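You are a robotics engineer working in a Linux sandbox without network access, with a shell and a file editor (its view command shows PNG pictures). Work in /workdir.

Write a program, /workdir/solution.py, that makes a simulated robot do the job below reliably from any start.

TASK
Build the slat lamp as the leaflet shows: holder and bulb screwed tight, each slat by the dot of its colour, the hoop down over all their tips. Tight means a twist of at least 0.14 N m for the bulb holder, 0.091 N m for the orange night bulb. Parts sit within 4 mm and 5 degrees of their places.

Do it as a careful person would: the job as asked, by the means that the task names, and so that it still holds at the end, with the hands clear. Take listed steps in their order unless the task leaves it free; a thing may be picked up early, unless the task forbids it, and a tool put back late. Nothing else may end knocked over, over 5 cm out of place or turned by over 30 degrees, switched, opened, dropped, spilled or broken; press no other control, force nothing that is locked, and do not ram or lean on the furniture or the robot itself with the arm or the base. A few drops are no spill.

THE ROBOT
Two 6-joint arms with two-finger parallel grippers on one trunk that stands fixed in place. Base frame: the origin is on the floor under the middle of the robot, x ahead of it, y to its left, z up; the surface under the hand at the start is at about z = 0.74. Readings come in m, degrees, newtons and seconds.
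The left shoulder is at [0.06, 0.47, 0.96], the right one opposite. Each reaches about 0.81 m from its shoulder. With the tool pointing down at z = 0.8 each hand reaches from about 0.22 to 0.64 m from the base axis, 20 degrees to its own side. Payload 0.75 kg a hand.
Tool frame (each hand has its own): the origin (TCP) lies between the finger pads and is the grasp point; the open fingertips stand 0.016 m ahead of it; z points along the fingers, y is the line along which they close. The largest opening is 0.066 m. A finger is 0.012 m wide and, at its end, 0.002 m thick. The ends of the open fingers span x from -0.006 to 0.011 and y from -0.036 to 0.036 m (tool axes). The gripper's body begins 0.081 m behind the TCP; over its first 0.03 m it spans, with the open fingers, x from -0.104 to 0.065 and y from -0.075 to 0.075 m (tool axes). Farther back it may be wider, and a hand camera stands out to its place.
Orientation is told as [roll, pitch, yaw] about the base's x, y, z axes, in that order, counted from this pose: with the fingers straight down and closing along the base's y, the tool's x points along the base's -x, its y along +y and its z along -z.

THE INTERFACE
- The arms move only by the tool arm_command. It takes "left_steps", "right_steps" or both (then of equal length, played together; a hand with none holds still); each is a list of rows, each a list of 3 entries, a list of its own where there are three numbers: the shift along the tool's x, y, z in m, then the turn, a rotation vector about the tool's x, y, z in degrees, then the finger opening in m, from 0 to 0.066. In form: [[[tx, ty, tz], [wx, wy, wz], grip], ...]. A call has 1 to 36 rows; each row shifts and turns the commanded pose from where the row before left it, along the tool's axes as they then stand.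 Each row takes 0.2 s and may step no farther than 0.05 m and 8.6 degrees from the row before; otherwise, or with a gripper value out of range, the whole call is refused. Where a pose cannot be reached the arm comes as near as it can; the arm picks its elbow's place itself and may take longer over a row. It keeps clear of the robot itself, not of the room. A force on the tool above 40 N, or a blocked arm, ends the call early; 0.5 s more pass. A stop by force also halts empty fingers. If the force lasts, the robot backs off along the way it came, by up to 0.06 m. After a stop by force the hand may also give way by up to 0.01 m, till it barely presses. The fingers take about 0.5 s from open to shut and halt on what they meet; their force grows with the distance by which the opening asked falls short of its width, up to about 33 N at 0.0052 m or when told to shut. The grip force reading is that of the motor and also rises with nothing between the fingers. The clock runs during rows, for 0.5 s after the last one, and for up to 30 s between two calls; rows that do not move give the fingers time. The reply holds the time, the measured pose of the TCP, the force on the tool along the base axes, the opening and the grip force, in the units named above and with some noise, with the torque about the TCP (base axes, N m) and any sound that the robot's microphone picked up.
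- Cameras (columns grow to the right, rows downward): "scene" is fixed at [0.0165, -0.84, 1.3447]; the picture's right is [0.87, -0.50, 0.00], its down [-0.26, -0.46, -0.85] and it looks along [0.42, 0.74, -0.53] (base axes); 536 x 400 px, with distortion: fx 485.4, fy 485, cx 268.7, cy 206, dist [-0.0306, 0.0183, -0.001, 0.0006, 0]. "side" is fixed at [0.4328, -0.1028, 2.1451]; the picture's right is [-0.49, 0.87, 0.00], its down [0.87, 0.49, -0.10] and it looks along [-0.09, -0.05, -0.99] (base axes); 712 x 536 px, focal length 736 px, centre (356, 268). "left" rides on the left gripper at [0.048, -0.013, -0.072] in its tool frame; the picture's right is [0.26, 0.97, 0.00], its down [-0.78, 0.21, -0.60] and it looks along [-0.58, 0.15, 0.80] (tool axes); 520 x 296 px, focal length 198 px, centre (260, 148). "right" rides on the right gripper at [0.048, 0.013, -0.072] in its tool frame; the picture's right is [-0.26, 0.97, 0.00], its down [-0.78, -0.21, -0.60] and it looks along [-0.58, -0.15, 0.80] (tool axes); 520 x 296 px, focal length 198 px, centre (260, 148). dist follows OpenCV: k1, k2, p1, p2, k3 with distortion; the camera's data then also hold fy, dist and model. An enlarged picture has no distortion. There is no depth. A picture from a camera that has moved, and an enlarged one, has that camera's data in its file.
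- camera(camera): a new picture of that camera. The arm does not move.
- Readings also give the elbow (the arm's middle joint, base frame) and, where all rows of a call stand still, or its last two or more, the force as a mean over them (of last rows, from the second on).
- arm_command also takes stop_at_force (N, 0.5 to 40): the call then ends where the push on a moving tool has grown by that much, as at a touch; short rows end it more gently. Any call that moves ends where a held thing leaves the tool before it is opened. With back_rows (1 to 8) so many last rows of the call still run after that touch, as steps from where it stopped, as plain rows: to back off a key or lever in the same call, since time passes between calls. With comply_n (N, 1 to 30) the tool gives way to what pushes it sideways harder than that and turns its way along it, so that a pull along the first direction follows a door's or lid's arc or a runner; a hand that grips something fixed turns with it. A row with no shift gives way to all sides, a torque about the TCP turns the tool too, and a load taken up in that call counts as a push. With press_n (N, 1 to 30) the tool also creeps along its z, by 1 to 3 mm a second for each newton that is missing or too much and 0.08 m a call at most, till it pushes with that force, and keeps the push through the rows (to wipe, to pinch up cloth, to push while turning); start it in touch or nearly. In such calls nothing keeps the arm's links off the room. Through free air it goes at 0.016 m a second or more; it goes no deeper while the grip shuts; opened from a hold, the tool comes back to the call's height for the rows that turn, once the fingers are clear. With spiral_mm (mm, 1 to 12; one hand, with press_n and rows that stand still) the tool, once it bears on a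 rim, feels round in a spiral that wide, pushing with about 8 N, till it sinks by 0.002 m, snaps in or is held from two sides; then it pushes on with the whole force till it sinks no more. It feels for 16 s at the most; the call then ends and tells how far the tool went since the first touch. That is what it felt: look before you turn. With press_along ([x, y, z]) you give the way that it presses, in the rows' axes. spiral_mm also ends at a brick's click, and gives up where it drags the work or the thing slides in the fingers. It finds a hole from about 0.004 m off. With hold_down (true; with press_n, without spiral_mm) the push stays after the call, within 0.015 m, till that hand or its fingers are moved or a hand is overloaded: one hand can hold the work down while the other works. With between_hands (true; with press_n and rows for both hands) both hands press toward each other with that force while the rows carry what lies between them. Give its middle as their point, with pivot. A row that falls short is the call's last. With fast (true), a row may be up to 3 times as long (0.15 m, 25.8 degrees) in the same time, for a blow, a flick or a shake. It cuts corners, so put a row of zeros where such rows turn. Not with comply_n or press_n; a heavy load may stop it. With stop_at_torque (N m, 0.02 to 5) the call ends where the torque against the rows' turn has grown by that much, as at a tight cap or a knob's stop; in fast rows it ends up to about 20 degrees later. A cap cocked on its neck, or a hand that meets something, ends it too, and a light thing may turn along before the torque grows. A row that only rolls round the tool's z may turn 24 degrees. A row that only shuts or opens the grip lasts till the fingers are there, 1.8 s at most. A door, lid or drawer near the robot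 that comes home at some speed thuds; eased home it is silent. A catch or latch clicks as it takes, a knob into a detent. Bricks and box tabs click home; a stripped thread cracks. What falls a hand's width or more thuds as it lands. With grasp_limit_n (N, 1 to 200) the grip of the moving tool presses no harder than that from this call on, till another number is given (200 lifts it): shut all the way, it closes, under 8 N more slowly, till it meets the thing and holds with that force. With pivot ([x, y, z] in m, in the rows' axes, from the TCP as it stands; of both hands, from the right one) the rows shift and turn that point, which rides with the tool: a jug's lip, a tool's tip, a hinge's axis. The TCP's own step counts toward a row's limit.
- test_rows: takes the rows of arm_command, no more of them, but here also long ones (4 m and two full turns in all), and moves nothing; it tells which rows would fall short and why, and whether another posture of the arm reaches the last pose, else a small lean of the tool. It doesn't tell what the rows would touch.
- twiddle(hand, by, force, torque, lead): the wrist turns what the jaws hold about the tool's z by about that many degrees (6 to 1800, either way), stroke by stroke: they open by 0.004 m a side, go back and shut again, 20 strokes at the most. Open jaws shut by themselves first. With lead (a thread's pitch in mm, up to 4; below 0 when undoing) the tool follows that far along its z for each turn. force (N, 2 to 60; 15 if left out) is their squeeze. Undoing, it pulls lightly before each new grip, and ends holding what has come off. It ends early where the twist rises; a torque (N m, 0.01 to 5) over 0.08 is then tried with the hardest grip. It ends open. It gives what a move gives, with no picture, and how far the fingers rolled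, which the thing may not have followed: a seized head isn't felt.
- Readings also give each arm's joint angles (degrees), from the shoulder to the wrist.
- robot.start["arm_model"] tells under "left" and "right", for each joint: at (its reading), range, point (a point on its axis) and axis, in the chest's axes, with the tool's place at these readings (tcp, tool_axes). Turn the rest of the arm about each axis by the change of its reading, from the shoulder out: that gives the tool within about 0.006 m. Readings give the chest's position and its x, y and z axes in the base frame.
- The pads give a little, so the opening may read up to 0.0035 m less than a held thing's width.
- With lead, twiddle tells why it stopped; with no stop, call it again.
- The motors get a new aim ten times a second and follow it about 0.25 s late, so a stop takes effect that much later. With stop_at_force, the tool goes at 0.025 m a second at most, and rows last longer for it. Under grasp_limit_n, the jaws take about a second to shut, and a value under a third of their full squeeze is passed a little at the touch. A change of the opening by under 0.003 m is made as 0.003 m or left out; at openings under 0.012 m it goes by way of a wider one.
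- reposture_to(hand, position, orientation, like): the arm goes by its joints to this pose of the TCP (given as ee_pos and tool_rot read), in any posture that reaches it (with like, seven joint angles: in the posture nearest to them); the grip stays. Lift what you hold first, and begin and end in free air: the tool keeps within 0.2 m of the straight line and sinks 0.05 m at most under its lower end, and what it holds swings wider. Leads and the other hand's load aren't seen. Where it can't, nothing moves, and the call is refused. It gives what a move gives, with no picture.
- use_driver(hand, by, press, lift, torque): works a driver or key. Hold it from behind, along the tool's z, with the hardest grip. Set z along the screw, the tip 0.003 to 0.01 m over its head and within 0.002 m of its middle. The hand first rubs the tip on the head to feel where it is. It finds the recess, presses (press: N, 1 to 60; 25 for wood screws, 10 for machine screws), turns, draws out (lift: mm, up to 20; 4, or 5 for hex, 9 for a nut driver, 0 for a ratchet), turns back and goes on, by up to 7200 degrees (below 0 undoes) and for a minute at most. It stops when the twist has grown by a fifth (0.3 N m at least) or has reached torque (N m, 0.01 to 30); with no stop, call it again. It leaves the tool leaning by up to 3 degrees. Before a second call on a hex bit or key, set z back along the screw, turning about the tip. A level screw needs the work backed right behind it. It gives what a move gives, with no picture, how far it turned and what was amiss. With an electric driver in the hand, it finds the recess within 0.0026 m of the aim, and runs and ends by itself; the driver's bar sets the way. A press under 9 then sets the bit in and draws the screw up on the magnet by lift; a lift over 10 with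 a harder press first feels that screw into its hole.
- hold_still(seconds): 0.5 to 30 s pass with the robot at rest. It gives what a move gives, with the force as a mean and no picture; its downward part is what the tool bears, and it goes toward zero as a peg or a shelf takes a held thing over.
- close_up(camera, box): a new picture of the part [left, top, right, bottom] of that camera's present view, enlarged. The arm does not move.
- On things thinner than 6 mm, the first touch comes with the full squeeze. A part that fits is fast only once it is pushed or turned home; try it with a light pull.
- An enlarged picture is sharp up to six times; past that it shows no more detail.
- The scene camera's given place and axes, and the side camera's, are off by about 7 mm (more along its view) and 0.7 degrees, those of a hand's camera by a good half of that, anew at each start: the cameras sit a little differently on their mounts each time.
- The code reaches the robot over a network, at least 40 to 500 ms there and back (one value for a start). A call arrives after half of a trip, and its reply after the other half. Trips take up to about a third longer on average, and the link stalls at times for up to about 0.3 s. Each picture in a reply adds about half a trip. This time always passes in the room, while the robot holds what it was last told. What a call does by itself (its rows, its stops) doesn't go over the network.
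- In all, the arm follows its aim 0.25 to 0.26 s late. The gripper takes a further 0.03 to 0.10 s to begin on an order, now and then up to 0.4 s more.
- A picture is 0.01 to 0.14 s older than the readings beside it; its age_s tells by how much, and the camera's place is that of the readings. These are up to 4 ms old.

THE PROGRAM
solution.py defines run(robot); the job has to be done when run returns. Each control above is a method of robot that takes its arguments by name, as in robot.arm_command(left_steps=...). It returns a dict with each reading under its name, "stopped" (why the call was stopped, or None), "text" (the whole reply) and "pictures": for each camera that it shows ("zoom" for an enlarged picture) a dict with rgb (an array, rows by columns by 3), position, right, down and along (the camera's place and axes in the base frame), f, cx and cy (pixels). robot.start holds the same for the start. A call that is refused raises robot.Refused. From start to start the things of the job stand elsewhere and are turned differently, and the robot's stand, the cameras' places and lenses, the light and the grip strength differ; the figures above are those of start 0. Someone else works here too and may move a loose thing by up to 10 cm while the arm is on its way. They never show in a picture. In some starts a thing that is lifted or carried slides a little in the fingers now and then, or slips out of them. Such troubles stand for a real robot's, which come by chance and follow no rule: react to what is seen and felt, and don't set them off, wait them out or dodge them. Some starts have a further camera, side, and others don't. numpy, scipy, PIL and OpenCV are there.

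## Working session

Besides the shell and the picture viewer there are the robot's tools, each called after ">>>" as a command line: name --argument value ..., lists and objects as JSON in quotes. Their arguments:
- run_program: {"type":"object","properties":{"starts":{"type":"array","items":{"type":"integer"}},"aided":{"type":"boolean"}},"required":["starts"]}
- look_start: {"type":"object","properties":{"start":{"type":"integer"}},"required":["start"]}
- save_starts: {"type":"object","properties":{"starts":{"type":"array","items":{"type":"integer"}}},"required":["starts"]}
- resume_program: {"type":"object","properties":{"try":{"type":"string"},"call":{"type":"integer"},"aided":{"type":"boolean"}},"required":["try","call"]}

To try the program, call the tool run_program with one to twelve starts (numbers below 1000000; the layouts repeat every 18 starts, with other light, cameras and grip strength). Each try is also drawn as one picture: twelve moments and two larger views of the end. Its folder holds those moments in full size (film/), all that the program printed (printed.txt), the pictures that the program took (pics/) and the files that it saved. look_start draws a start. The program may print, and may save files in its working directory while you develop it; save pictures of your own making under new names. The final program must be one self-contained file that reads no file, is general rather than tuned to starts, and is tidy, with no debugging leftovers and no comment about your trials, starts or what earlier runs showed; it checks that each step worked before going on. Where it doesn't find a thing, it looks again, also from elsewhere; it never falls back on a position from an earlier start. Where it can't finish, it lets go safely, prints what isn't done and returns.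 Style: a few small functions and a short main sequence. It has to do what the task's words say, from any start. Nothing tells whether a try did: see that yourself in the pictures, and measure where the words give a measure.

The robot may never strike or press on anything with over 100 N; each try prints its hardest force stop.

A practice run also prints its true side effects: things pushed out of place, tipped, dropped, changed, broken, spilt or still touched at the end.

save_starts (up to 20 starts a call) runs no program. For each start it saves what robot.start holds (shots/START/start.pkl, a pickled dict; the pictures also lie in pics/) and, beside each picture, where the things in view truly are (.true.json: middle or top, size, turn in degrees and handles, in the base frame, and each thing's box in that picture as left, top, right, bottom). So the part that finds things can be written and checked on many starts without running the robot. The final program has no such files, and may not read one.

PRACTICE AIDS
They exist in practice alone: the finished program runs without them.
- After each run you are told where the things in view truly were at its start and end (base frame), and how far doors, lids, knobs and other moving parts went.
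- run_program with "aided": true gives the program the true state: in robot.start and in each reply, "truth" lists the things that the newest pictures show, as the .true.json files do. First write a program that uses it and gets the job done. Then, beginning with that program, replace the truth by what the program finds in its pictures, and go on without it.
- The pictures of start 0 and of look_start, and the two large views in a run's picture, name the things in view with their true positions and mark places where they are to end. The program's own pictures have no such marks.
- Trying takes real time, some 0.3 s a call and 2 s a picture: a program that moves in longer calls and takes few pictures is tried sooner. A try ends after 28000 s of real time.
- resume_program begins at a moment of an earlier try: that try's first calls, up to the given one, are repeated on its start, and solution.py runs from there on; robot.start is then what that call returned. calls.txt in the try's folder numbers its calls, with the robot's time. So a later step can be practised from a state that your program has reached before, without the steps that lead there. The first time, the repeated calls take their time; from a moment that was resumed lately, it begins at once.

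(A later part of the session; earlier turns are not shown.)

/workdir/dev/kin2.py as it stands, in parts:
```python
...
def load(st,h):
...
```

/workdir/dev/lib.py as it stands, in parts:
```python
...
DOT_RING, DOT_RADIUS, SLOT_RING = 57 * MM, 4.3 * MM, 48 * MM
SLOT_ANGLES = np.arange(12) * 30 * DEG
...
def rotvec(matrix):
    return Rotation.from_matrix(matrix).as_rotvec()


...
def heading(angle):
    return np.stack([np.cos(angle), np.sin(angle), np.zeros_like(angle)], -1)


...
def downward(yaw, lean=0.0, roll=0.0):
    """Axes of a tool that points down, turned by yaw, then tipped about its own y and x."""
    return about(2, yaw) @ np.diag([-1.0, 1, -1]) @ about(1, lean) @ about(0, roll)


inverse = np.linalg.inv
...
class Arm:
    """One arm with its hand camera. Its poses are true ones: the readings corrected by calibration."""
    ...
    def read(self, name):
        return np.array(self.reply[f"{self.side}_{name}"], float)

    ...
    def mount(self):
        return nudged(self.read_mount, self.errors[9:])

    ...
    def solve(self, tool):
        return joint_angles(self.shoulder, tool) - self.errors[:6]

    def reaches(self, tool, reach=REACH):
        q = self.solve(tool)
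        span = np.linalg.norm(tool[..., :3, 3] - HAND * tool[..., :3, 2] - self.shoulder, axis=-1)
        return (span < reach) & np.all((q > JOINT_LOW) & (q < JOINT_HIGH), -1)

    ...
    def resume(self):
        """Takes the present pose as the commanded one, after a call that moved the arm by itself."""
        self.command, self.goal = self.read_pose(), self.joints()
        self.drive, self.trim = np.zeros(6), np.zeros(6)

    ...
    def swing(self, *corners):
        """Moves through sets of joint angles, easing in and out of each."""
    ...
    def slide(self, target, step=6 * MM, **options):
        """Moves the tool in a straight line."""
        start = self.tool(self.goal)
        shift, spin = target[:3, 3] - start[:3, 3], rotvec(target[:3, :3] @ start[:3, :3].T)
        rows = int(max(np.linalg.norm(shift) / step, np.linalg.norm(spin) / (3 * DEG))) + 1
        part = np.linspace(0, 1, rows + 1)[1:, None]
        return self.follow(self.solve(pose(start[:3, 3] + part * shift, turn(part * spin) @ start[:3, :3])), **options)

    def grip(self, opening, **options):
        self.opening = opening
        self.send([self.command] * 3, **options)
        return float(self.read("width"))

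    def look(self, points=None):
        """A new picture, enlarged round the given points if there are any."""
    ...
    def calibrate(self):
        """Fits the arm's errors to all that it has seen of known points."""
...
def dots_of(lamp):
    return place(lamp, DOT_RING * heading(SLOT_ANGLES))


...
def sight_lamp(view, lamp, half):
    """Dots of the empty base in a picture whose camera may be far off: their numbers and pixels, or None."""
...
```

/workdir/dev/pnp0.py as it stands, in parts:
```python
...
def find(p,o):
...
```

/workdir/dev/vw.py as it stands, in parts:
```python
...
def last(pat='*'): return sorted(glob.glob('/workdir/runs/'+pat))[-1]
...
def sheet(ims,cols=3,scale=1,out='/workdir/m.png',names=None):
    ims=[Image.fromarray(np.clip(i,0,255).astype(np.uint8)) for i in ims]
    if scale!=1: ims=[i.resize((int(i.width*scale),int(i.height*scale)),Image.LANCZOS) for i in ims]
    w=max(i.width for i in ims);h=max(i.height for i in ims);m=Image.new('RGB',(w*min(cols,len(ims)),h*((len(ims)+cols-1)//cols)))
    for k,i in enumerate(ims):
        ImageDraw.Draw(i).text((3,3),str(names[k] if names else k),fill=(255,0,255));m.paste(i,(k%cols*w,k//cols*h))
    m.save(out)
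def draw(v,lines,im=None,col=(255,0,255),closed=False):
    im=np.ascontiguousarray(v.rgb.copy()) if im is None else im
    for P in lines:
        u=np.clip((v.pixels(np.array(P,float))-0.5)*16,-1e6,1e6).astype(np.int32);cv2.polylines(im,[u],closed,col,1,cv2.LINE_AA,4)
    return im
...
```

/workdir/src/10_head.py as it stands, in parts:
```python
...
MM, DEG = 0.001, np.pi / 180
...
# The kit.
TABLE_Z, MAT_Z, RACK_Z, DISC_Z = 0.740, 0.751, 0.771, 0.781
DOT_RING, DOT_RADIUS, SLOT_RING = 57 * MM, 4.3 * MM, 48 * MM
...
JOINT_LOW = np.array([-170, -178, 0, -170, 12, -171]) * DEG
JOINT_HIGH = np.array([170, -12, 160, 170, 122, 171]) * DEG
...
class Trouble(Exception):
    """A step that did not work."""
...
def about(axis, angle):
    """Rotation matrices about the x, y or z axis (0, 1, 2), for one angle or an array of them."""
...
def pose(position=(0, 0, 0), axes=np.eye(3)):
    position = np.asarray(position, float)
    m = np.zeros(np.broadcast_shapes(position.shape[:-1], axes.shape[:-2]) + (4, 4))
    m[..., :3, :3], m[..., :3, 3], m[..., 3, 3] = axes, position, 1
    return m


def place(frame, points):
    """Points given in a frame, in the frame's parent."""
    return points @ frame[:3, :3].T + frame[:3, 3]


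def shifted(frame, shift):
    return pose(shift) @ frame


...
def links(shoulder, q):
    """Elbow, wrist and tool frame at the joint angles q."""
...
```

```bash
cd /workdir && sed -i 's/TABLE_Z, MAT_Z, RACK_Z, DISC_Z = 0.740, 0.751, 0.771, 0.781/TABLE_Z, MAT_Z, RACK_Z, DISC_Z = 0.740, 0.751, 0.766, 0.781/' src/10_head.py && cat > src/25_room.py <<'E'
# ---------------------------------------------------------------- keeping clear of things

class Thing:
    """Something that takes up room: a box of this size that stands on the origin of its frame."""

    def __init__(self, name, frame, size, colour=None):
        self.name, self.frame, self.size, self.colour = name, frame, np.array(size, float), colour

    def distances(self, points):
        outside = abs((points - place(self.frame, Z * self.size / 2)) @ self.frame[:3, :3]) - self.size / 2
        return np.linalg.norm(np.maximum(outside, 0), axis=-1) + np.minimum(outside.max(-1), 0)

    def balls(self):
        """Balls that fill it, as rows of x, y, z and radius in its own frame."""
        radius = max(self.size.min() / 2, 3 * MM)
        room = np.maximum(self.size / 2 - radius, 0)
        centres = itertools.product(*(np.linspace(-r, r, int(np.ceil(r / radius)) + 1) for r in room))
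        return np.array([(x, y, z + self.size[2] / 2, radius) for x, y, z in centres])


def hand_balls(opening):
    """Balls that fill a gripper, as rows of x, y, z and radius in the tool's frame."""
    balls = [(0, y, -88, 24) for y in range(-60, 61, 20)] + [(x, 0, -118, 29) for x in (-88, -62, -36)]
    balls += [(53, y, -84, 17) for y in (-24, -8, 8, 24)] + [(36, 0, -108, 24), (0, 0, -125, 36)]
    balls += [(0, 0, z, 45) for z in (-165, -200)]
    for z, side in itertools.product((15, 11, 6, 0, -7, -15, -25, -37, -50, -64), (-1, 1)):
        half_width, outer, radius = (np.interp(z, (-55, -15, 16), sizes) for sizes in ((28, 16, 6), (27, 14, 2), (10, 6, 1)))
        balls += [(2 + x * (half_width - radius), side * (opening / MM / 2 + outer - radius), z, radius) for x in (-1, 0, 1)]
    return np.array(balls) * MM


def gaps(arm, q, things, balls):
    """How far the arm, with these balls at its tool, is from the nearest thing at each set of joint angles."""
    elbow, wrist, tool = links(arm.shoulder, q + arm.errors[:6])
    forearm = wrist[:, None] + np.linspace(0.15, 1, 6)[:, None] * (elbow - wrist)[:, None]
    centres = np.concatenate([balls[:, :3] @ np.swapaxes(tool[:, :3, :3], 1, 2) + tool[:, None, :3, 3], forearm], 1)
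    radii = np.broadcast_to(np.r_[balls[:, 3], [0.04] * 6], centres.shape[:2])
    result = np.full(radii.shape, 0.05)
    for thing in things:
        extent = abs(thing.frame[:3, :3]) @ thing.size / 2
        near = (abs(centres - place(thing.frame, Z * thing.size / 2)) - extent).max(-1) < radii + 0.05
        result[near] = np.minimum(result[near], thing.distances(centres[near]) - radii[near])
    return result.min(1)


def waypoints(arm, start, end, count):
    """Joint angles at random round the way between two sets of them, most of them higher up."""
    random = np.random.default_rng(count)
    ends = arm.tool(np.array([start, end]))[random.integers(2, size=count)]
    shifts = random.normal(0, 0.03, (count, 3)) + random.uniform(0, 0.16, (count, 1)) * Z
    lifted = shifted(ends, shifts)
    between = start + random.uniform(-0.2, 1.2, (count, 1)).clip(0, 1) * (end - start)
    between += random.normal(0, np.array([5, 6, 14, 8, 12, 10]) * DEG, (count, 6))
    between[:, 1] -= random.uniform(0, 25 * DEG, count)
    between = between.clip(JOINT_LOW + DEG, JOINT_HIGH - DEG)
    return np.r_[arm.solve(lifted[arm.reaches(lifted)]), between[arm.reaches(arm.tool(between))]]


def find_route(arm, end, things, balls):
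    """Corners of a way to the joint angles end that keeps clear of the things."""
    ends = np.array([arm.goal, end])
    end_gaps, end_places = gaps(arm, ends, things, balls), arm.tool(ends)[:, :3, 3]

    def clear(q, margin):
        away = np.linalg.norm(arm.tool(q)[:, None, :3, 3] - end_places, axis=2)
        return gaps(arm, q, things, balls) > np.minimum(margin, (end_gaps - 1.5 * MM + 0.2 * away).min(1))

    for margin, count in ((22 * MM, 60), (16 * MM, 120), (11 * MM, 250)):
        nodes = waypoints(arm, *ends, count)
        nodes = np.r_[ends, nodes[clear(nodes, margin)]]
        lengths = np.linalg.norm((nodes[:, None] - nodes) * [0.55, 0.55, 0.4, 0.25, 0.3, 0.15], axis=2)
        costs, proven = lengths + 0.08, set()
        for _ in range(4 * count):
            total, before = dijkstra(costs, indices=0, return_predecessors=True)
            if np.isinf(total[1]):
                break
            chain = [1]
            while chain[0]:
                chain.insert(0, before[chain[0]])
            for a, b in set(zip(chain, chain[1:])) - proven:
                if not clear(np.linspace(nodes[a], nodes[b], int(lengths[a, b] / (8 * MM)) + 3), margin).all():
                    costs[a, b] = costs[b, a] = 0
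                    break
                proven.add((a, b))
            else:
                return nodes[chain[1:]]
    raise Trouble(f"there is no free way for the {arm.side} arm")


def fixtures(lamp):
    """What stands still round the lamp's base: table, mat, the robot's plate, racks, stand and leaflet."""
    def block(name, x, y, z, size, tip=0.0):
        return Thing(name, pose([lamp[0, 3] + x, lamp[1, 3] + y, z], about(1, tip)), size)

    return [Thing("table", pose([0.6, 0, TABLE_Z - 0.2]), (2, 3, 0.2)),
            Thing("robot's plate", pose([-0.1, 0, TABLE_Z]), (0.61, 1.3, 0.095)),
            block("mat", -0.015, 0, TABLE_Z, (0.32, 0.76, MAT_Z - TABLE_Z)),
            block("plate", 0, 0, MAT_Z, (0.15, 0.15, 0.02)),
            block("disc", 0, 0, MAT_Z, (0.125, 0.125, DISC_Z - MAT_Z)),
            block("rack", -0.012, 0.155, MAT_Z, (0.28, 0.032, RACK_Z - MAT_Z)),
            block("rack", -0.012, -0.155, MAT_Z, (0.28, 0.032, RACK_Z - MAT_Z)),
            block("stand", 0.05, -0.305, MAT_Z, (0.03, 0.03, 0.022)),
            block("leaflet", 0.208, 0, TABLE_Z - 0.023, (0.1, 0.45, 0.31), 27 * DEG)]


E
python3 - <<'E'
import pickle,json
for s in range(18):
    T={}
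    d=pickle.load(open(f'/workdir/shots/{s}/start.pkl','rb'))
    for c in d['pictures']:
        for t in json.load(open(f'/workdir/shots/{s}/pics/000_{c}.true.json'))['things']: T[t['name']]=t
    o=T['slotted lamp base']['centre']
    f=lambda n:(f"{T[n]['centre'][0]-o[0]:6.3f} {T[n]['centre'][1]-o[1]:6.3f} {T[n]['centre'][2]:.3f} y{T[n]['yaw']:5.0f}" if n in T else 'none')
    print(s,o[:2],'holder',f('bulb holder'),'bulb',f('orange night bulb'),'hoop',f('grooved hoop'),[round(x,2) for x in d['pictures']['scene']['position']],round(d['pictures']['scene']['f']),'side' in d['pictures'],d['arm_model']['right']['point'][1])
E
```

```text
0 [0.405, -0.14] holder -0.094 -0.244 0.766 y   48 bulb  0.016 -0.339 0.763 y   46 hoop -0.050  0.297 0.758 y  -81 [np.float64(0.02), np.float64(-0.84), np.float64(1.34)] 485 True [0.06, -0.47, 0.0]
1 [0.405, -0.14] holder -0.098 -0.212 0.766 y   23 bulb  0.042 -0.334 0.763 y -120 hoop -0.011  0.371 0.758 y  -36 [np.float64(0.11), np.float64(-0.79), np.float64(1.48)] 476 True [0.06, -0.47, 0.0]
2 [0.405, -0.14] holder -0.046 -0.363 0.766 y -145 bulb  0.048 -0.229 0.763 y   -1 hoop  0.009  0.266 0.758 y   60 [np.float64(0.74), np.float64(0.45), np.float64(1.36)] 468 True [0.06, -0.47, 0.0]
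3 [0.455, -0.24] holder -0.076 -0.360 0.766 y   14 bulb  0.076 -0.265 0.763 y -179 hoop  0.032  0.330 0.758 y   58 [np.float64(0.15), np.float64(-0.86), np.float64(1.49)] 403 True [0.06, -0.47, 0.0]
4 [0.455, -0.09] holder -0.014 -0.225 0.766 y  -32 bulb  0.024 -0.276 0.763 y  -73 hoop -0.048  0.260 0.758 y   61 [np.float64(0.15), np.float64(0.62), np.float64(1.33)] 494 True [0.06, -0.47, 0.0]
5 [0.505, -0.19] holder -0.022 -0.323 0.766 y  177 bulb  0.071 -0.268 0.763 y   96 hoop  0.028  0.375 0.758 y  121 [np.float64(-0.15), np.float64(-0.79), np.float64(1.79)] 525 True [0.06, -0.47, 0.0]
6 [0.405, -0.24] holder -0.037 -0.467 0.755 y   98 bulb  0.047 -0.415 0.752 y   74 hoop -0.031  0.290 0.758 y  -56 [np.float64(-0.24), np.float64(-1.22), np.float64(1.57)] 525 True [0.06, -0.47, 0.0]
7 [0.405, -0.04] holder -0.029 -0.247 0.766 y  123 bulb  0.034 -0.268 0.763 y  139 hoop -0.025  0.261 0.758 y  167 [np.float64(-0.41), np.float64(0.68), np.float64(1.5)] 525 True [0.06, -0.47, 0.0]
8 [0.405, -0.04] holder -0.002 -0.209 0.766 y   61 bulb  0.033 -0.372 0.763 y -140 hoop -0.028  0.307 0.758 y  -79 [np.float64(0.81), np.float64(0.1), np.float64(1.66)] 455 True [0.06, -0.47, 0.0]
9 [0.455, -0.19] holder -0.050 -0.340 0.766 y -112 bulb  0.094 -0.411 0.752 y  110 hoop  0.011  0.299 0.758 y -131 [np.float64(0.72), np.float64(-0.64), np.float64(1.68)] 372 True [0.06, -0.47, 0.0]
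10 [0.405, -0.04] holder -0.077 -0.373 0.766 y  -96 bulb -0.008 -0.265 0.763 y  102 hoop -0.059  0.288 0.758 y   10 [np.float64(0.14), np.float64(0.66), np.float64(1.36)] 478 True [0.06, -0.47, 0.0]
11 [0.405, -0.24] holder -0.006 -0.252 0.766 y  132 bulb  0.015 -0.418 0.752 y   44 hoop  0.013  0.278 0.758 y  -88 [np.float64(-0.11), np.float64(0.32), np.float64(1.4)] 498 True [0.06, -0.47, 0.0]
12 [0.455, -0.09] holder -0.059 -0.333 0.766 y -158 bulb  0.083 -0.324 0.763 y   88 hoop  0.015  0.349 0.758 y -147 [np.float64(0.62), np.float64(-0.58), np.float64(1.62)] 410 True [0.06, -0.47, 0.0]
13 [0.405, -0.09] holder -0.019 -0.250 0.766 y  173 bulb  0.088 -0.289 0.763 y  -11 hoop  0.011  0.255 0.758 y  -94 [np.float64(-0.17), np.float64(0.42), np.float64(1.38)] 525 True [0.06, -0.47, 0.0]
14 [0.405, -0.14] holder -0.002 -0.303 0.766 y  -17 bulb  0.087 -0.363 0.763 y -174 hoop  0.012  0.336 0.758 y  -13 [np.float64(0.72), np.float64(-0.88), np.float64(1.87)] 525 True [0.06, -0.47, 0.0]
15 [0.405, -0.04] holder -0.039 -0.361 0.766 y -178 bulb  0.014 -0.289 0.763 y  -49 hoop -0.005  0.332 0.758 y  -86 [np.float64(0.73), np.float64(-0.61), np.float64(1.92)] 525 True [0.06, -0.47, 0.0]
16 [0.405, -0.19] holder -0.081 -0.373 0.766 y    9 bulb  0.030 -0.203 0.763 y -101 hoop -0.048  0.272 0.758 y  -43 [np.float64(0.12), np.float64(-0.81), np.float64(1.51)] 455 True [0.06, -0.47, 0.0]
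17 [0.405, -0.14] holder -0.026 -0.206 0.766 y -107 bulb -0.008 -0.312 0.763 y -116 hoop -0.061  0.313 0.758 y  -89 [np.float64(-0.34), np.float64(0.5), np.float64(1.72)] 525 True [0.06, -0.47, 0.0]
```

```bash
cd /workdir && cat > dev/rec.py <<'E'
import pickle as _pk, time as _tm, traceback as _tb
np.set_printoptions(precision=2,suppress=True,linewidth=190)
class Rec:
    def __init__(s,r): s._r=r; s.start=r.start; s.Refused=r.Refused; s.log=[]; s.base=0
    def __reduce__(s): return (int,())
    def __getattr__(s,n):
        f=getattr(s._r,n)
        def g(**k):
            try: o=f(**k)
            except s.Refused as e: s.log.append((n,k,str(e))); raise
            d=dict(o)
            if d.get('pictures'):
                d['pictures']={c:{**p,'rgb':cv2.imencode('.png',np.ascontiguousarray(p['rgb']))[1]} for c,p in o['pictures'].items()}
            s.log.append((n,k,d))
            if o.get('stopped'): print('   [stopped at call',s.base+len(s.log),n,o['stopped'],']')
            return o
        return g
class _P(_pk.Pickler):
    def persistent_id(s,o):
        if o is REC: return 'robot'
    def reducer_override(s,o):
        if isinstance(o,type) and globals().get(o.__name__) is o and o.__module__==Rec.__module__: return (eval,('None',)) if False else (_cls,(o.__name__,))
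        if o is _cls: return (__import__('operator').attrgetter,('x',)) if False else NotImplemented
        return NotImplemented
def _flat(o,memo):
    if o is REC: return ('__robot__',)
    if type(o).__module__==Rec.__module__ and not isinstance(o,type):
        if id(o) not in memo:
            memo[id(o)]=None; memo[id(o)]=(type(o).__name__,_flat(o.__dict__,memo))
        return ('__obj__',id(o))
    if isinstance(o,dict): return {k:_flat(v,memo) for k,v in o.items()}
    if isinstance(o,(list,tuple)): return type(o)(_flat(v,memo) for v in o)
    return o
def save(name,o):
    memo={};f=_flat(o,memo);_pk.dump((REC.base+len(REC.log),f,memo),open(name+'.pkl','wb'))
def checkpoint(name,o):
    save('ck_'+name,o);print('checkpoint',name,'call',REC.base+len(REC.log))
def restore(path):
    n,f,memo=_pk.load(open(path,'rb'));objs={k:globals()[v[0]].__new__(globals()[v[0]]) for k,v in memo.items()}
    def un(o):
        if isinstance(o,tuple) and len(o) and isinstance(o[0],str):
            if o[0]=='__robot__': return REC
            if o[0]=='__obj__': return objs[o[1]]
        if isinstance(o,dict): return {k:un(v) for k,v in o.items()}
        if isinstance(o,(list,tuple)): return type(o)(un(v) for v in o)
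        return o
    for k,v in memo.items(): objs[k].__dict__=un(v[1])
    if REC is not None: REC.base=n
    return un(f)
REC=None;OUT=[]
_run=run
def run(robot):
    r=Rec(robot); globals()['REC']=r
    try: _run(r)
    finally:
        _pk.dump((r.start,r.log),open('log.pkl','wb'));save('out',OUT)
E
python3 - <<'E'
import re
s=open('/workdir/dev/rec.py').read()
a=s.index('class _P(');b=s.index('def _flat')
open('/workdir/dev/rec.py','w').write(s[:a]+s[b:])
E
cat > mk.sh <<'E'
#!/bin/sh
# usage: mk.sh [test files]  -> development build; mk.sh final -> plain build
cd /workdir
if [ "$1" = final ]; then cat src/*.py > solution.py; else cat src/*.py "$@" dev/rec.py > solution.py; fi
(cat src/*.py; echo "run=globals().get('run')"; cat dev/rec.py) > dev/lib.py
python3 -m py_compile solution.py
E
cat > dev/common.py <<'E'
def lamp_points(lamp,r=0.07): return place(lamp,r*heading(SLOT_ANGLES))
def aim(arm,target,axes,dist,ang=22*DEG):
    d=axes@np.array([-np.sin(ang),0,np.cos(ang)])
    return pose(target-d*dist-axes@arm.mount[:3,3],axes)
class W: pass
def travel(w,arm,tool,load=None,skip=()):
    balls=hand_balls(arm.opening)
    if load is not None:
        b=load.balls();b[:,:3]=place(load.held,b[:,:3]);balls=np.r_[balls,b]
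    t0=_tm.process_time();r=find_route(arm,arm.solve(tool),[t for t in w.things if t is not load and t not in skip],balls)
    if _tm.process_time()-t0>1: print('route',len(r),round(_tm.process_time()-t0,1),'s')
    arm.swing(*r)
def setup(robot):
    w=W();R,L=w.R,w.L=Arm(robot,'right'),Arm(robot,'left')
    T=w.T={t['name']:t for t in robot.start['truth']}
    for a in(R,L): a.slide(shifted(a.tool(),[0,0,1.05-a.tool()[2,3]]),step=0.02)
    L.swing(L.solve(pose([0.3,0.5,1.05],downward(0.))))
    lamp=w.lamp=pose([*T['slotted lamp base']['centre'][:2],DISC_Z]);o=lamp[:3,3]
    C=np.array([aim(R,o,downward(y*DEG,l*DEG,r*DEG),d) for y in range(-180,180,20) for l in(-30,-15,0,15,30) for r in(-25,0,25) for d in(.25,.3,.35)])
    C=C[R.reaches(C,0.59)&(C[:,2,3]>0.94)&(C[:,0,3]<o[0]+0.03)];Q=R.solve(C)
    ch=[np.argmin(np.linalg.norm(Q-R.goal,axis=1))]
    while len(ch)<10: ch.append(np.argmax(np.linalg.norm((Q[:,None]-Q[ch])*[2,1,1,2,2,1],axis=2).min(1)))
    for k in [ch[0]]+sorted(ch[1:],key=lambda k:Q[k,5]):
        R.swing(R.solve(C[k]))
        v=R.look(lamp_points(lamp,0.11 if len(R.sightings)<2 else 0.075));s=sight_lamp(v,lamp,0.06)
        if s is None: print('none');continue
        R.sightings.append((v,dots_of(lamp)[s[0]],s[1]));e=R.calibrate()
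    print('res',round(e,2),R.errors[:6]/DEG,R.errors[6:12]/MM)
    w.slats=[Thing('slat',pose([o[0]-0.127+0.046*i,o[1]+y,MAT_Z],about(2,np.pi/2)),(0.018,0.003,0.125)) for y in(-.155,.155) for i in range(6)]
    w.things=fixtures(lamp)+w.slats
    for n in('bulb holder','orange night bulb','grooved hoop'):
        t=T[n];c=np.array(t['centre']);s=max(t['size']);h=t['foot_top_z']
        w.things.append(Thing(n,pose([c[0],c[1],h[0]]),(s,s,h[1]-h[0])))
    return w
E
cat > dev/t.py <<'E'
def grasp(lean,flip,depth):
    ax=downward(flip*np.pi,lean*DEG);return pose(np.array([0,0,0.125-depth])-ax@[0.003,0,0.008],ax)
def run(robot):
    w=setup(robot);checkpoint('cal',w);R=w.R;o=w.lamp[:3,3]
    for i,k,lean,depth in((0,1,0,.014),(1,3,-15,.006),(2,9,-40,.006),(3,6,40,.012)):
        s=w.slats[i];best=None
        for f in(0,1):
          for f2 in(0,1):
            g=grasp(lean,f,depth);slot=pose(o+SLOT_RING*heading(SLOT_ANGLES[k]),about(2,SLOT_ANGLES[k]+np.pi/2+f2*np.pi))
            P=np.array([s.frame@g,shifted(s.frame@g,.04*Z),slot@g,shifted(slot@g,.025*Z)])
            if R.reaches(P).all():
                c=abs(R.solve(P)[:,5]).max()/10-(slot@g)[:3,1]@heading(SLOT_ANGLES[k])
                if best is None or c<best[0]: best=(c,g,slot)
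        if best is None: print('no');continue
        _,g,slot=best;pick=s.frame@g
        R.opening=0.022;travel(w,R,shifted(pick,.04*Z));OUT.append(('pre',R.look()))
        R.slide(shifted(pick,.012*Z))
        for h in(.005,0): 
            off=(shifted(pick,h*Z)[:3,3]-R.tool()[:3,3]);R.slide(shifted(R.tool(R.goal),off))
        a=R.tool();wd=R.grip(0.0);b=R.tool()
        print('slat',i,'pick err',(a[:3,3]-pick[:3,3])/MM,rotvec(a[:3,:3]@pick[:3,:3].T)/DEG,'close moved',(b[:3,3]-a[:3,3])/MM,'w',wd,R.read('gripper_force'))
        s.held=inverse(b)@s.frame
        s.held[:3,:3]=inverse(g)[:3,:3];s.held[1,3]=0
        pts=lambda:place(R.tool()@s.held,np.array([[x,y,z] for x in(-.02,.02) for y in(-.02,.02) for z in(-.01,.02)]))
        R.slide(shifted(R.tool(R.goal),.04*Z));print('  lifted',((R.tool()@s.held)[:3,3]-s.frame[:3,3])/MM,'w',R.read('width'))
        OUT.append(('lift',R.look()))
        travel(w,R,shifted(slot,.025*Z)@inverse(s.held),s)
        foot=lambda:((inverse(slot)@R.tool()@s.held)[:3,3]/MM)
        print('  hover',foot())
        for h in(.015,.008,.004,.002,-.004,-.010,-.016):
            if h>0: off=shifted(slot,h*Z)[:3,3]-(R.tool()@s.held)[:3,3]
            else: off=(h-hp)*Z
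            hp=h;R.slide(shifted(R.tool(R.goal),off),step=.003)
            print('   ',h*1e3,foot(),rotvec((inverse(slot)@R.tool()@s.held)[:3,:3])/DEG,R.read('wrist_force'))
            if h==.002:
                v=R.look(pts());v.foot=R.tool()@s.held;v.slot=slot;OUT.append(('hover',v))
        R.grip(0.014);s.frame=shifted(slot,-.011*Z);print('  open',foot())
        R.slide(shifted(R.tool(R.goal),.04*Z))
E
./mk.sh dev/common.py dev/t.py && cd dev && python3 - <<'E'
from lib import *
import pickle,time
d=pickle.load(open('../shots/1/start.pkl','rb'))
class Rb: start=d
R=Arm(Rb,'right');lamp=pose([.405,-.14,DISC_Z]);o=lamp[:3,3]
slats=[Thing('slat',pose([o[0]-0.127+0.046*i,o[1]+y,MAT_Z],about(2,np.pi/2)),(0.018,0.003,0.125)) for y in(-.155,.155) for i in range(6)]
things=fixtures(lamp)+slats
R.goal=R.solve(pose([.3,-.295,.9],downward(np.pi/2)))
t=time.time();print(find_route(R,R.solve(pose([.45,-.12,.92],downward(.5))),things,hand_balls(.02))/DEG,time.time()-t)
print(len(hand_balls(.02)),len(slats[0].balls()))
E
```

```text
[[ 37.09 -77.11  99.8    0.    67.31 -52.91]
 [ 41.9  -41.97  50.57   0.    81.4   13.25]] 0.0823664665222168
78 63
```

>>> run_program --starts '[1]' --aided true

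```text
start 1: the program ran to its end; ended at 216 s after 103 calls; force stops 0; side effects: none; picture: runs/010_start1/film.png
truly, at the start (base frame, m): shade slat middle [0.324, -0.295, 0.813], turned -90.0 degrees; shade slat middle [0.278, 0.015, 0.813], turned -90.0 degrees; shade slat middle [0.416, -0.295, 0.813], turned -90.0 degrees; shade slat middle [0.462, 0.015, 0.813], turned -90.0 degrees; shade slat middle [0.37, 0.015, 0.813], turned -90.0 degrees; shade slat middle [0.462, -0.295, 0.813], turned -90.0 degrees; shade slat middle [0.508, 0.015, 0.813], turned -90.0 degrees; shade slat middle [0.278, -0.295, 0.813], turned -90.0 degrees; shade slat middle [0.508, -0.295, 0.813], turned -90.0 degrees; shade slat middle [0.416, 0.015, 0.813], turned -90.0 degrees; shade slat middle [0.324, 0.015, 0.813], turned -90.0 degrees; shade slat middle [0.37, -0.295, 0.813], turned -90.0 degrees; grooved hoop middle [0.394, 0.231, 0.758], turned -36.0 degrees; bulb holder middle [0.307, -0.352, 0.766], turned 23.0 degrees; orange night bulb middle [0.447, -0.474, 0.763], turned -120.0 degrees; slotted lamp base middle [0.405, -0.14, 0.771], turned -90.0 degrees
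truly, at the end (base frame, m): shade slat middle [0.405, -0.09, 0.827], turned -180.0 degrees; shade slat middle [0.278, 0.015, 0.813], turned -90.0 degrees; shade slat middle [0.357, -0.14, 0.827], turned -90.0 degrees; shade slat middle [0.462, 0.015, 0.813], turned -90.0 degrees; shade slat middle [0.37, 0.015, 0.813], turned -90.0 degrees; shade slat middle [0.462, -0.295, 0.813], turned -90.0 degrees; shade slat middle [0.508, 0.015, 0.813], turned -90.0 degrees; shade slat middle [0.446, -0.116, 0.827], turned 120.0 degrees; shade slat middle [0.508, -0.295, 0.813], turned -90.0 degrees; shade slat middle [0.416, 0.015, 0.813], turned -90.0 degrees; shade slat middle [0.324, 0.015, 0.813], turned -90.0 degrees; shade slat middle [0.405, -0.186, 0.827], turned 0.0 degrees; grooved hoop middle [0.394, 0.231, 0.758], turned -36.0 degrees; bulb holder middle [0.309, -0.355, 0.765], turned -66.0 degrees; orange night bulb middle [0.447, -0.474, 0.763], turned -120.0 degrees; slotted lamp base middle [0.405, -0.14, 0.771], turned -90.0 degrees
9 -0.25] w 0.0019 33.0
  lifted [-0.17  0.7  41.48] w 0.0019
  hover [-1.14 -2.5  20.43]
    15.0 [-0.9   0.12 17.22] [-0.45  0.08  0.05] [-4.  -4.   1.9]
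    8.0 [1.48 1.1  7.33] [-0.45  0.09  0.05] [0.8 0.8 2.9]
    4.0 [ 0.66 -1.13  2.26] [-0.65 -0.01  0.05] [2.4 2.  3.3]
    2.0 [-0.25 -0.32  2.58] [-0.75 -0.01  0.05] [ -9.2 -10.2  -1.8]
    -4.0 [-0.2   0.95 -1.66] [-0.45 -0.02  0.15] [0.3 0.2 3.8]
    -10.0 [-0.23  0.29 -7.95] [-0.45 -0.02  0.05] [ 1.5 -0.1  3.6]
    -16.0 [ -0.56  -0.12 -14.14] [-0.45  0.08  0.05] [2.7 2.  4. ]
  open [ -0.71  -0.37 -14.64]
slat 1 pick err [-0.11 -0.77 -0.17] [0.16 0.27 0.05] close moved [ 0.2 -0.1 -0.2] w 0.0022 32.8
  lifted [ 0.01 -0.36 41.2 ] w 0.0019
  hover [-2.83 -2.06 21.97]
    15.0 [-0.34 -0.64 15.03] [-0.67  0.19 -0.03] [-5.2 -6.3  0.4]
    8.0 [ 1.85 -0.43  8.44] [-0.57  0.19 -0.  ] [-0.3  1.3  4.2]
    4.0 [-0.83  0.56  3.16] [-0.48  0.37 -0.08] [0.9 0.9 3.7]
    2.0 [-0.92  0.46  2.76] [-0.48  0.37 -0.08] [-0.4 -0.1  3.4]
    -4.0 [ 0.71  0.74 -2.73] [-0.48  0.28  0.12] [1.4 0.6 4.6]
    -10.0 [ 0.95  0.51 -9.91] [-0.48  0.27  0.12] [0.5 0.4 4.9]
    -16.0 [  0.61  -0.63 -14.5 ] [-0.49  0.16  0.12] [0.8 0.8 3.9]
  open [  1.7   -2.51 -15.86]
slat 2 pick err [-0.19  0.04 -0.02] [ 0.42  0.52 -0.21] close moved [ 0.41 -0.08 -0.18] w 0.0022 33.5
  lifted [-0.1  -2.03 41.01] w 0.0019
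  hover [ 3.01  0.65 21.62]
    15.0 [-0.29 -0.07 15.28] [ 0.35 -0.34 -0.16] [-9.7 -5.1  0.7]
    8.0 [0.38 0.2  8.81] [ 0.18 -0.44 -0.1 ] [ 0.8 -0.3  3.3]
    4.0 [0.71 0.06 4.53] [ 0.17 -0.45 -0.1 ] [1.4 0.5 2.4]
    2.0 [0.23 0.95 0.78] [ 0.4  -0.56 -0.02] [-12.1  -7.    0.8]
    -4.0 [-0.25  0.18 -3.81] [ 0.24 -0.56  0.05] [0.8 1.5 3.7]
    -10.0 [ -0.42  -0.15 -10.  ] [ 0.15 -0.56 -0.12] [1.5 1.  3.3]
    -16.0 [ -0.3   -0.19 -15.27] [ 0.15 -0.57 -0.02] [2.6 1.8 8. ]
  open [  0.54   0.72 -19.06]
slat 3 pick err [-0.52 -0.84  0.29] [-0.36  0.49 -0.4 ] close moved [ 0.41  0.38 -0.02] w 0.0022 33.0
  lifted [-2.01  0.81 37.53] w 0.0019
  hover [-0.73  2.6  22.46]
    15.0 [-0.22  1.18 15.63] [ 0.17  0.61 -0.09] [ -7.3 -11.7   1.2]
    8.0 [ 0.37 -0.56  8.62] [ 0.24  0.41 -0.35] [0.4 2.5 3.5]
    4.0 [-0.16 -0.44  4.36] [ 0.16  0.52 -0.47] [0.2 2.  3.4]
    2.0 [0.3  0.37 0.55] [ 0.15  0.42 -0.17] [1.  2.6 3.3]
    -4.0 [ 0.57  0.4  -4.17] [0.15 0.32 0.13] [0.9 1.9 3.6]
    -10.0 [  0.73   0.54 -10.86] [0.14 0.23 0.14] [1.2 1.1 3.1]
    -16.0 [  0.41   0.51 -15.54] [0.13 0.24 0.04] [1.6 3.1 7.7]
  open [ -0.89   0.8  -17.77]
```

```bash
cd /workdir/dev && cat >> vw.py <<'E'
import lib
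def out(d=None): return restore((d or last())+'/out.pkl')
E
rm -f ../m.png; python3 - <<'E'
from vw import *
O=out();ims=[];names=[]
for n,v in O:
    im=v.rgb
    if n=='hover':
        B=np.array([[-9,-1.5,0],[9,-1.5,0],[9,1.5,0],[-9,1.5,0]])*MM;S=np.array([[-10.5,-3.1,0],[10.5,-3.1,0],[10.5,3.1,0],[-10.5,3.1,0]])*MM
        im=draw(v,[place(v.foot,B)],closed=True);im=draw(v,[place(v.slot,S)],im,(0,255,255),True)
    ims.append(im);names.append(n)
print(ims[0].shape,ims[2].shape)
ims=[cv2.resize(i,(520,296),interpolation=cv2.INTER_AREA) for i in ims]
sheet(ims,3,names=names)
E
head -5 ../runs/010_start1/printed.txt
```

```text
(296, 520, 3) (296, 520, 3)
res 0.36 [-0.43 -0.36  0.51 -0.04  1.96 -0.97] [ 7.99  2.04 -0.31  0.43 -1.48  0.44]
checkpoint cal call 25
slat 0 pick err [-0.57  0.95  0.17] [-0.11  0.37 -0.23] close moved [ 0.81  0.69 -0.25] w 0.0019 33.0
  lifted [-0.17  0.7  41.48] w 0.0019
  hover [-1.14 -2.5  20.43]
```

View /workdir/m.png

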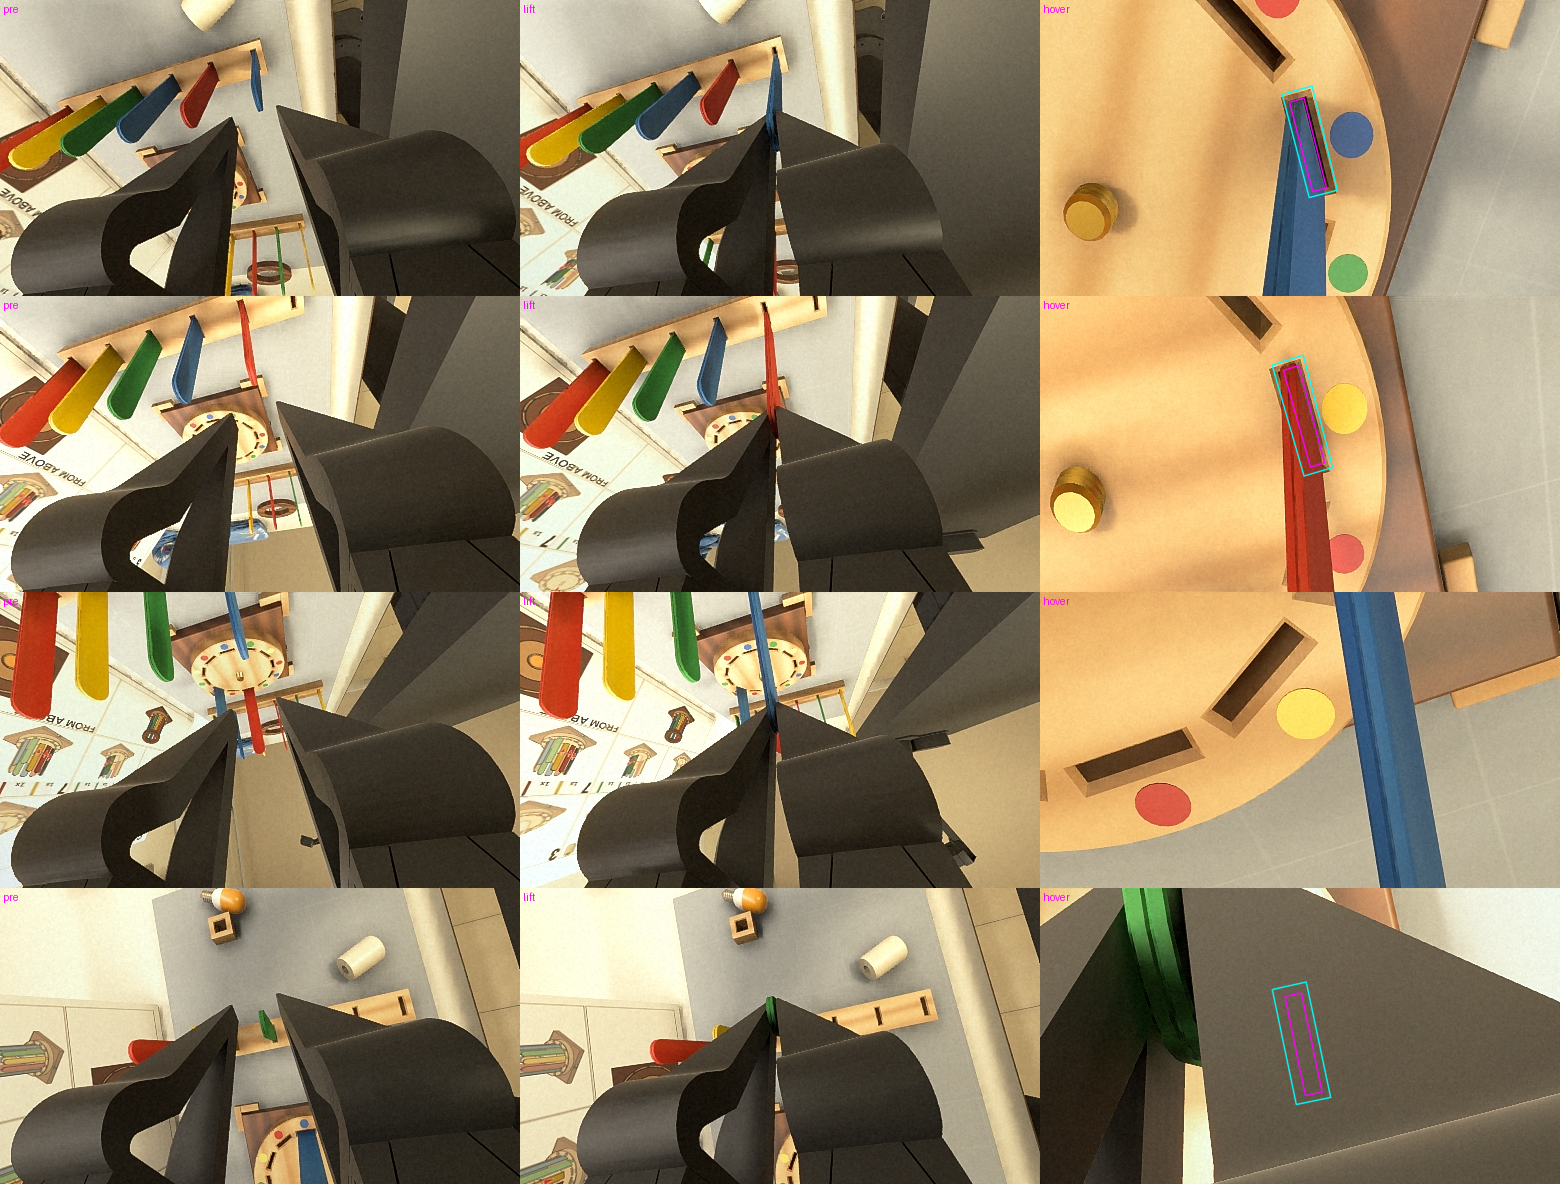

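```bash
cd /workdir && cat >> dev/common.py <<'E'
def view_from(w,arm,target,az,el,dist,r,name='v'):
    """camera at azimuth az (from the target), elevation el"""
    d=-np.array([np.cos(az*DEG)*np.cos(el*DEG),np.sin(az*DEG)*np.cos(el*DEG),np.sin(el*DEG)]);target=np.array(target)
    C=[]
    for y in range(0,360,15):
        for l in range(-70,71,10):
            for ro in(-30,-15,0,15,30):
                ax=downward(y*DEG,l*DEG,ro*DEG);loc=ax.T@d
                if abs(loc[1])<0.35 and -0.42<loc[0]<-0.15 and loc[2]>0: C.append(pose(target-d*dist-ax@arm.mount[:3,3],ax))
    C=np.array(C);C=C[arm.reaches(C)]
    if len(C): Q=arm.solve(C);ok=gaps(arm,Q,w.things,hand_balls(arm.opening))>0.015;C=C[ok];Q=Q[ok]
    if not len(C): print('no view',az,el);return
    travel(w,arm,C[np.argmin(abs(Q-arm.goal).sum(1))]);v=arm.look(target+r*np.r_[np.eye(3),-np.eye(3)]);OUT.append((f'{name} {az:.0f} {el}',v));return v
E
cat > dev/t.py <<'E'
def run(robot):
    w=restore('/workdir/runs/010_start1/ck_cal.pkl');R=w.R
    h=[0.309,-0.355,0.765];b=[0.447,-0.474,0.763]
    for az,el in((23,45),(203,45),(113,50),(-67,45),(23,85)): view_from(w,R,h,az,el,.2,.03,'holder')
    for az,el in((-30,45),(150,45),(-120,45),(150,85)): view_from(w,R,b,az,el,.2,.04,'bulb')
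E
./mk.sh dev/common.py dev/t.py
```

```text
(no output)
```

>>> resume_program --try "010_start1" --call 25

```text
start 1: the program ran to its end; ended at 132 s after 19 calls; force stops 0; side effects: none; picture: runs/011_start1/film.png
truly, at the start (base frame, m): shade slat middle [0.324, -0.295, 0.813], turned -90.0 degrees; shade slat middle [0.278, 0.015, 0.813], turned -90.0 degrees; shade slat middle [0.416, -0.295, 0.813], turned -90.0 degrees; shade slat middle [0.462, 0.015, 0.813], turned -90.0 degrees; shade slat middle [0.37, 0.015, 0.813], turned -90.0 degrees; shade slat middle [0.462, -0.295, 0.813], turned -90.0 degrees; shade slat middle [0.508, 0.015, 0.813], turned -90.0 degrees; shade slat middle [0.278, -0.295, 0.813], turned -90.0 degrees; shade slat middle [0.508, -0.295, 0.813], turned -90.0 degrees; shade slat middle [0.416, 0.015, 0.813], turned -90.0 degrees; shade slat middle [0.324, 0.015, 0.813], turned -90.0 degrees; shade slat middle [0.37, -0.295, 0.813], turned -90.0 degrees; grooved hoop middle [0.394, 0.231, 0.758], turned -36.0 degrees; bulb holder middle [0.307, -0.352, 0.766], turned 23.0 degrees; orange night bulb middle [0.447, -0.474, 0.763], turned -120.0 degrees; slotted lamp base middle [0.405, -0.14, 0.771], turned -90.0 degrees
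truly, at the end (base frame, m): shade slat middle [0.324, -0.295, 0.813], turned -90.0 degrees; shade slat middle [0.278, 0.015, 0.813], turned -90.0 degrees; shade slat middle [0.416, -0.295, 0.813], turned -90.0 degrees; shade slat middle [0.462, 0.015, 0.813], turned -90.0 degrees; shade slat middle [0.37, 0.015, 0.813], turned -90.0 degrees; shade slat middle [0.508, 0.015, 0.813], turned -90.0 degrees; shade slat middle [0.278, -0.295, 0.813], turned -90.0 degrees; shade slat middle [0.508, -0.295, 0.813], turned -90.0 degrees; shade slat middle [0.416, 0.015, 0.813], turned -90.0 degrees; shade slat middle [0.324, 0.015, 0.813], turned -90.0 degrees; shade slat middle [0.37, -0.295, 0.813], turned -90.0 degrees; grooved hoop middle [0.394, 0.231, 0.758], turned -36.0 degrees; bulb holder middle [0.307, -0.352, 0.766], turned 23.0 degrees; orange night bulb middle [0.447, -0.474, 0.763], turned -120.0 degrees; slotted lamp base middle [0.405, -0.14, 0.771], turned -90.0 degrees; slat lamp project board middle [0.395, -0.14, 0.753], turned -90.0 degrees
route 2 1.3 s
```

```bash
cd /workdir/dev && rm -f ../m.png; python3 - <<'E'
from vw import *
O=out();sheet([v.rgb for n,v in O],3,names=[n for n,v in O])
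E
```

```text
(no output)
```

View /workdir/m.png

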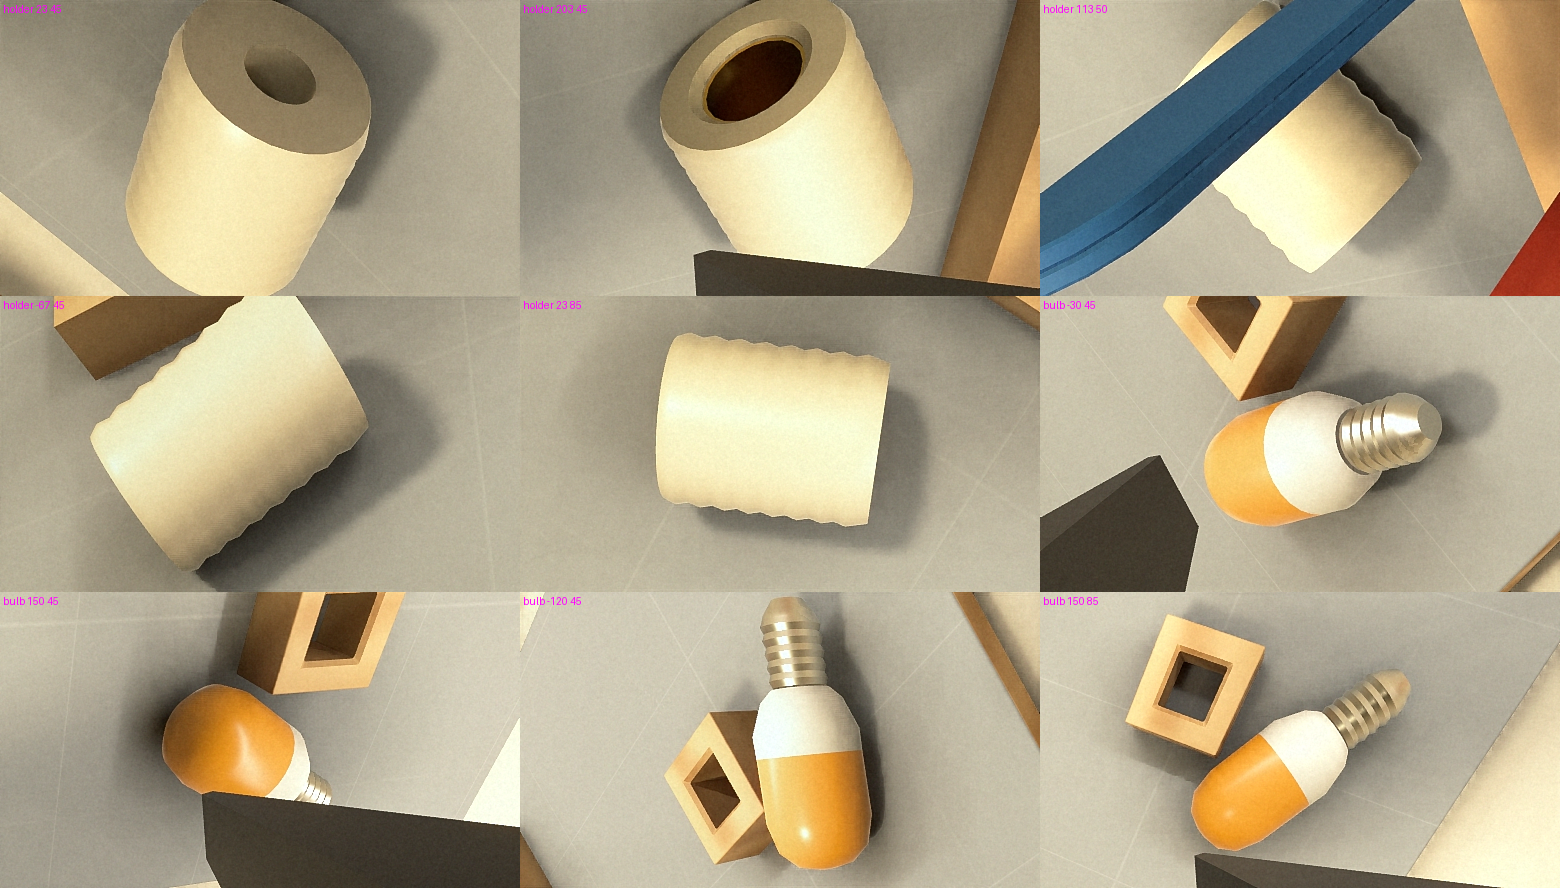

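```bash
cd /workdir && cat >> dev/common.py <<'E'
def lying(c,az,length):
    z=heading(np.array(az*DEG));return pose(np.array(c)-z*length/2,np.array([Z,np.cross(z,Z),z]).T)
def gaps_at(w,arm,T,opening,skip):
    T=T.reshape(-1,4,4);g=np.full(len(T),-1.0);ok=arm.reaches(T)
    if ok.any(): g[ok]=gaps(arm,arm.solve(T[ok]),[t for t in w.things if t not in skip],hand_balls(opening))
    return g
def plan(w,arm,thing,G,cost,targets,opening,up=0.03):
    pick=thing.frame@G;a=np.minimum(gaps_at(w,arm,pick,opening,[thing]),gaps_at(w,arm,shifted(pick,up*Z),opening,[thing]))
    G,cost,a=G[a>0.001],cost[a>0.001],a[a>0.001]
    put=targets[None]@G[:,None];b=np.minimum(gaps_at(w,arm,put,opening,[thing]),gaps_at(w,arm,shifted(put,up*Z),opening,[thing])).reshape(len(G),-1)
    q=arm.solve(put);s=np.minimum(np.minimum(a[:,None],b),0.008)/MM-cost[:,None]-abs(q[...,5])*0.3-abs(q[...,4]-1.2)-abs(q[...,3])*.5
    i,j=np.unravel_index(np.argmax(s),s.shape);print('plan',len(G),a[i],b[i,j],q[i,j]/DEG)
    return G[i],targets[j]
def servo(arm,held,target,hs,step=.004):
    for h in hs:
        off=shifted(target,h*Z)[:3,3]-(arm.tool()@held)[:3,3];arm.slide(shifted(arm.tool(arm.goal),off),step=step)
def short(r): return r['text'][r['text'].find('elbow'):][-420:] if False else [l for l in r['text'].split('\n') if not l.startswith(('left_','right_','chest','time'))]
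E
cat > dev/t.py <<'E'
def run(robot):
    w=restore('/workdir/runs/010_start1/ck_cal.pkl');R=w.R;o=w.lamp[:3,3]
    H=[t for t in w.things if t.name=='bulb holder'][0];H.frame=lying([0.307,-0.352,0.766],203,0.038);H.size=np.array([.03,.03,.038])
    G=[];c=[]
    for b in range(35,80,5):
        for f in(0,1):
            ax=downward(f*np.pi,(b if f==0 else -b)*DEG);G.append(pose(np.array([0,0,0.021])-ax@[0.003,0,0.006],ax));c.append(abs(b-50)/20)
    G=np.array(G);print(G[0,:3,2],G[1,:3,2])
    g,tg=plan(w,R,H,G,np.array(c),pose(o+0.0*Z,about(2,np.arange(24)*15*DEG)),0.042);print(g)
    pick=H.frame@g;R.opening=.042;travel(w,R,shifted(pick,.035*Z));servo(R,np.eye(4),pick,(.012,.005,0))
    a=R.tool();wd=R.grip(0.0);H.held=inverse(R.tool())@H.frame;H.held[1,3]=0;print('w',wd,(a[:3,3]-pick[:3,3])/MM,(R.tool()[:3,3]-pick[:3,3])/MM)
    R.slide(shifted(R.tool(R.goal),.035*Z));OUT.append(('lift',R.look()))
    travel(w,R,shifted(tg,.035*Z)@inverse(H.held),H)
    foot=lambda:((R.tool()@H.held)[:3,3]-o)/MM
    servo(R,H.held,tg,(.025,.018,.014,.012));print(foot());OUT.append(('hover',R.look()))
    for k in range(6):
        R.slide(shifted(R.tool(R.goal),-.003*Z),step=.003);print(foot(),R.read('wrist_force'),rotvec((inverse(tg)@R.tool()@H.held)[:3,:3])/DEG)
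    OUT.append(('down',R.look()));R.grip(.042);OUT.append(('open',R.look()));R.slide(shifted(R.tool(R.goal),.04*Z))
    H.frame=pose(o+.008*Z);checkpoint('set',w)
    view_from(w,R,o+.02*Z,200,40,.2,.04)
    T=pose(o+.034*Z,downward(np.arange(24)*15*DEG));T=T[R.reaches(shifted(T,.04*Z))];T=T[np.argmin(abs(R.solve(T)[:,5]))]
    travel(w,R,shifted(T,.04*Z));servo(R,np.eye(4),T,(.02,.008,.003,0));OUT.append(('over',R.look()));checkpoint('over',w)
    for k in range(3):
        r=robot.twiddle(hand='right',by=720,force=15,torque=0.2,lead=1.0);R.reply=r;R.resume();print(r['stopped'],short(r),(R.tool()[:3,3]-o)/MM)
    OUT.append(('tight',R.look()))
E
./mk.sh dev/common.py dev/t.py
```

```text
(no output)
```

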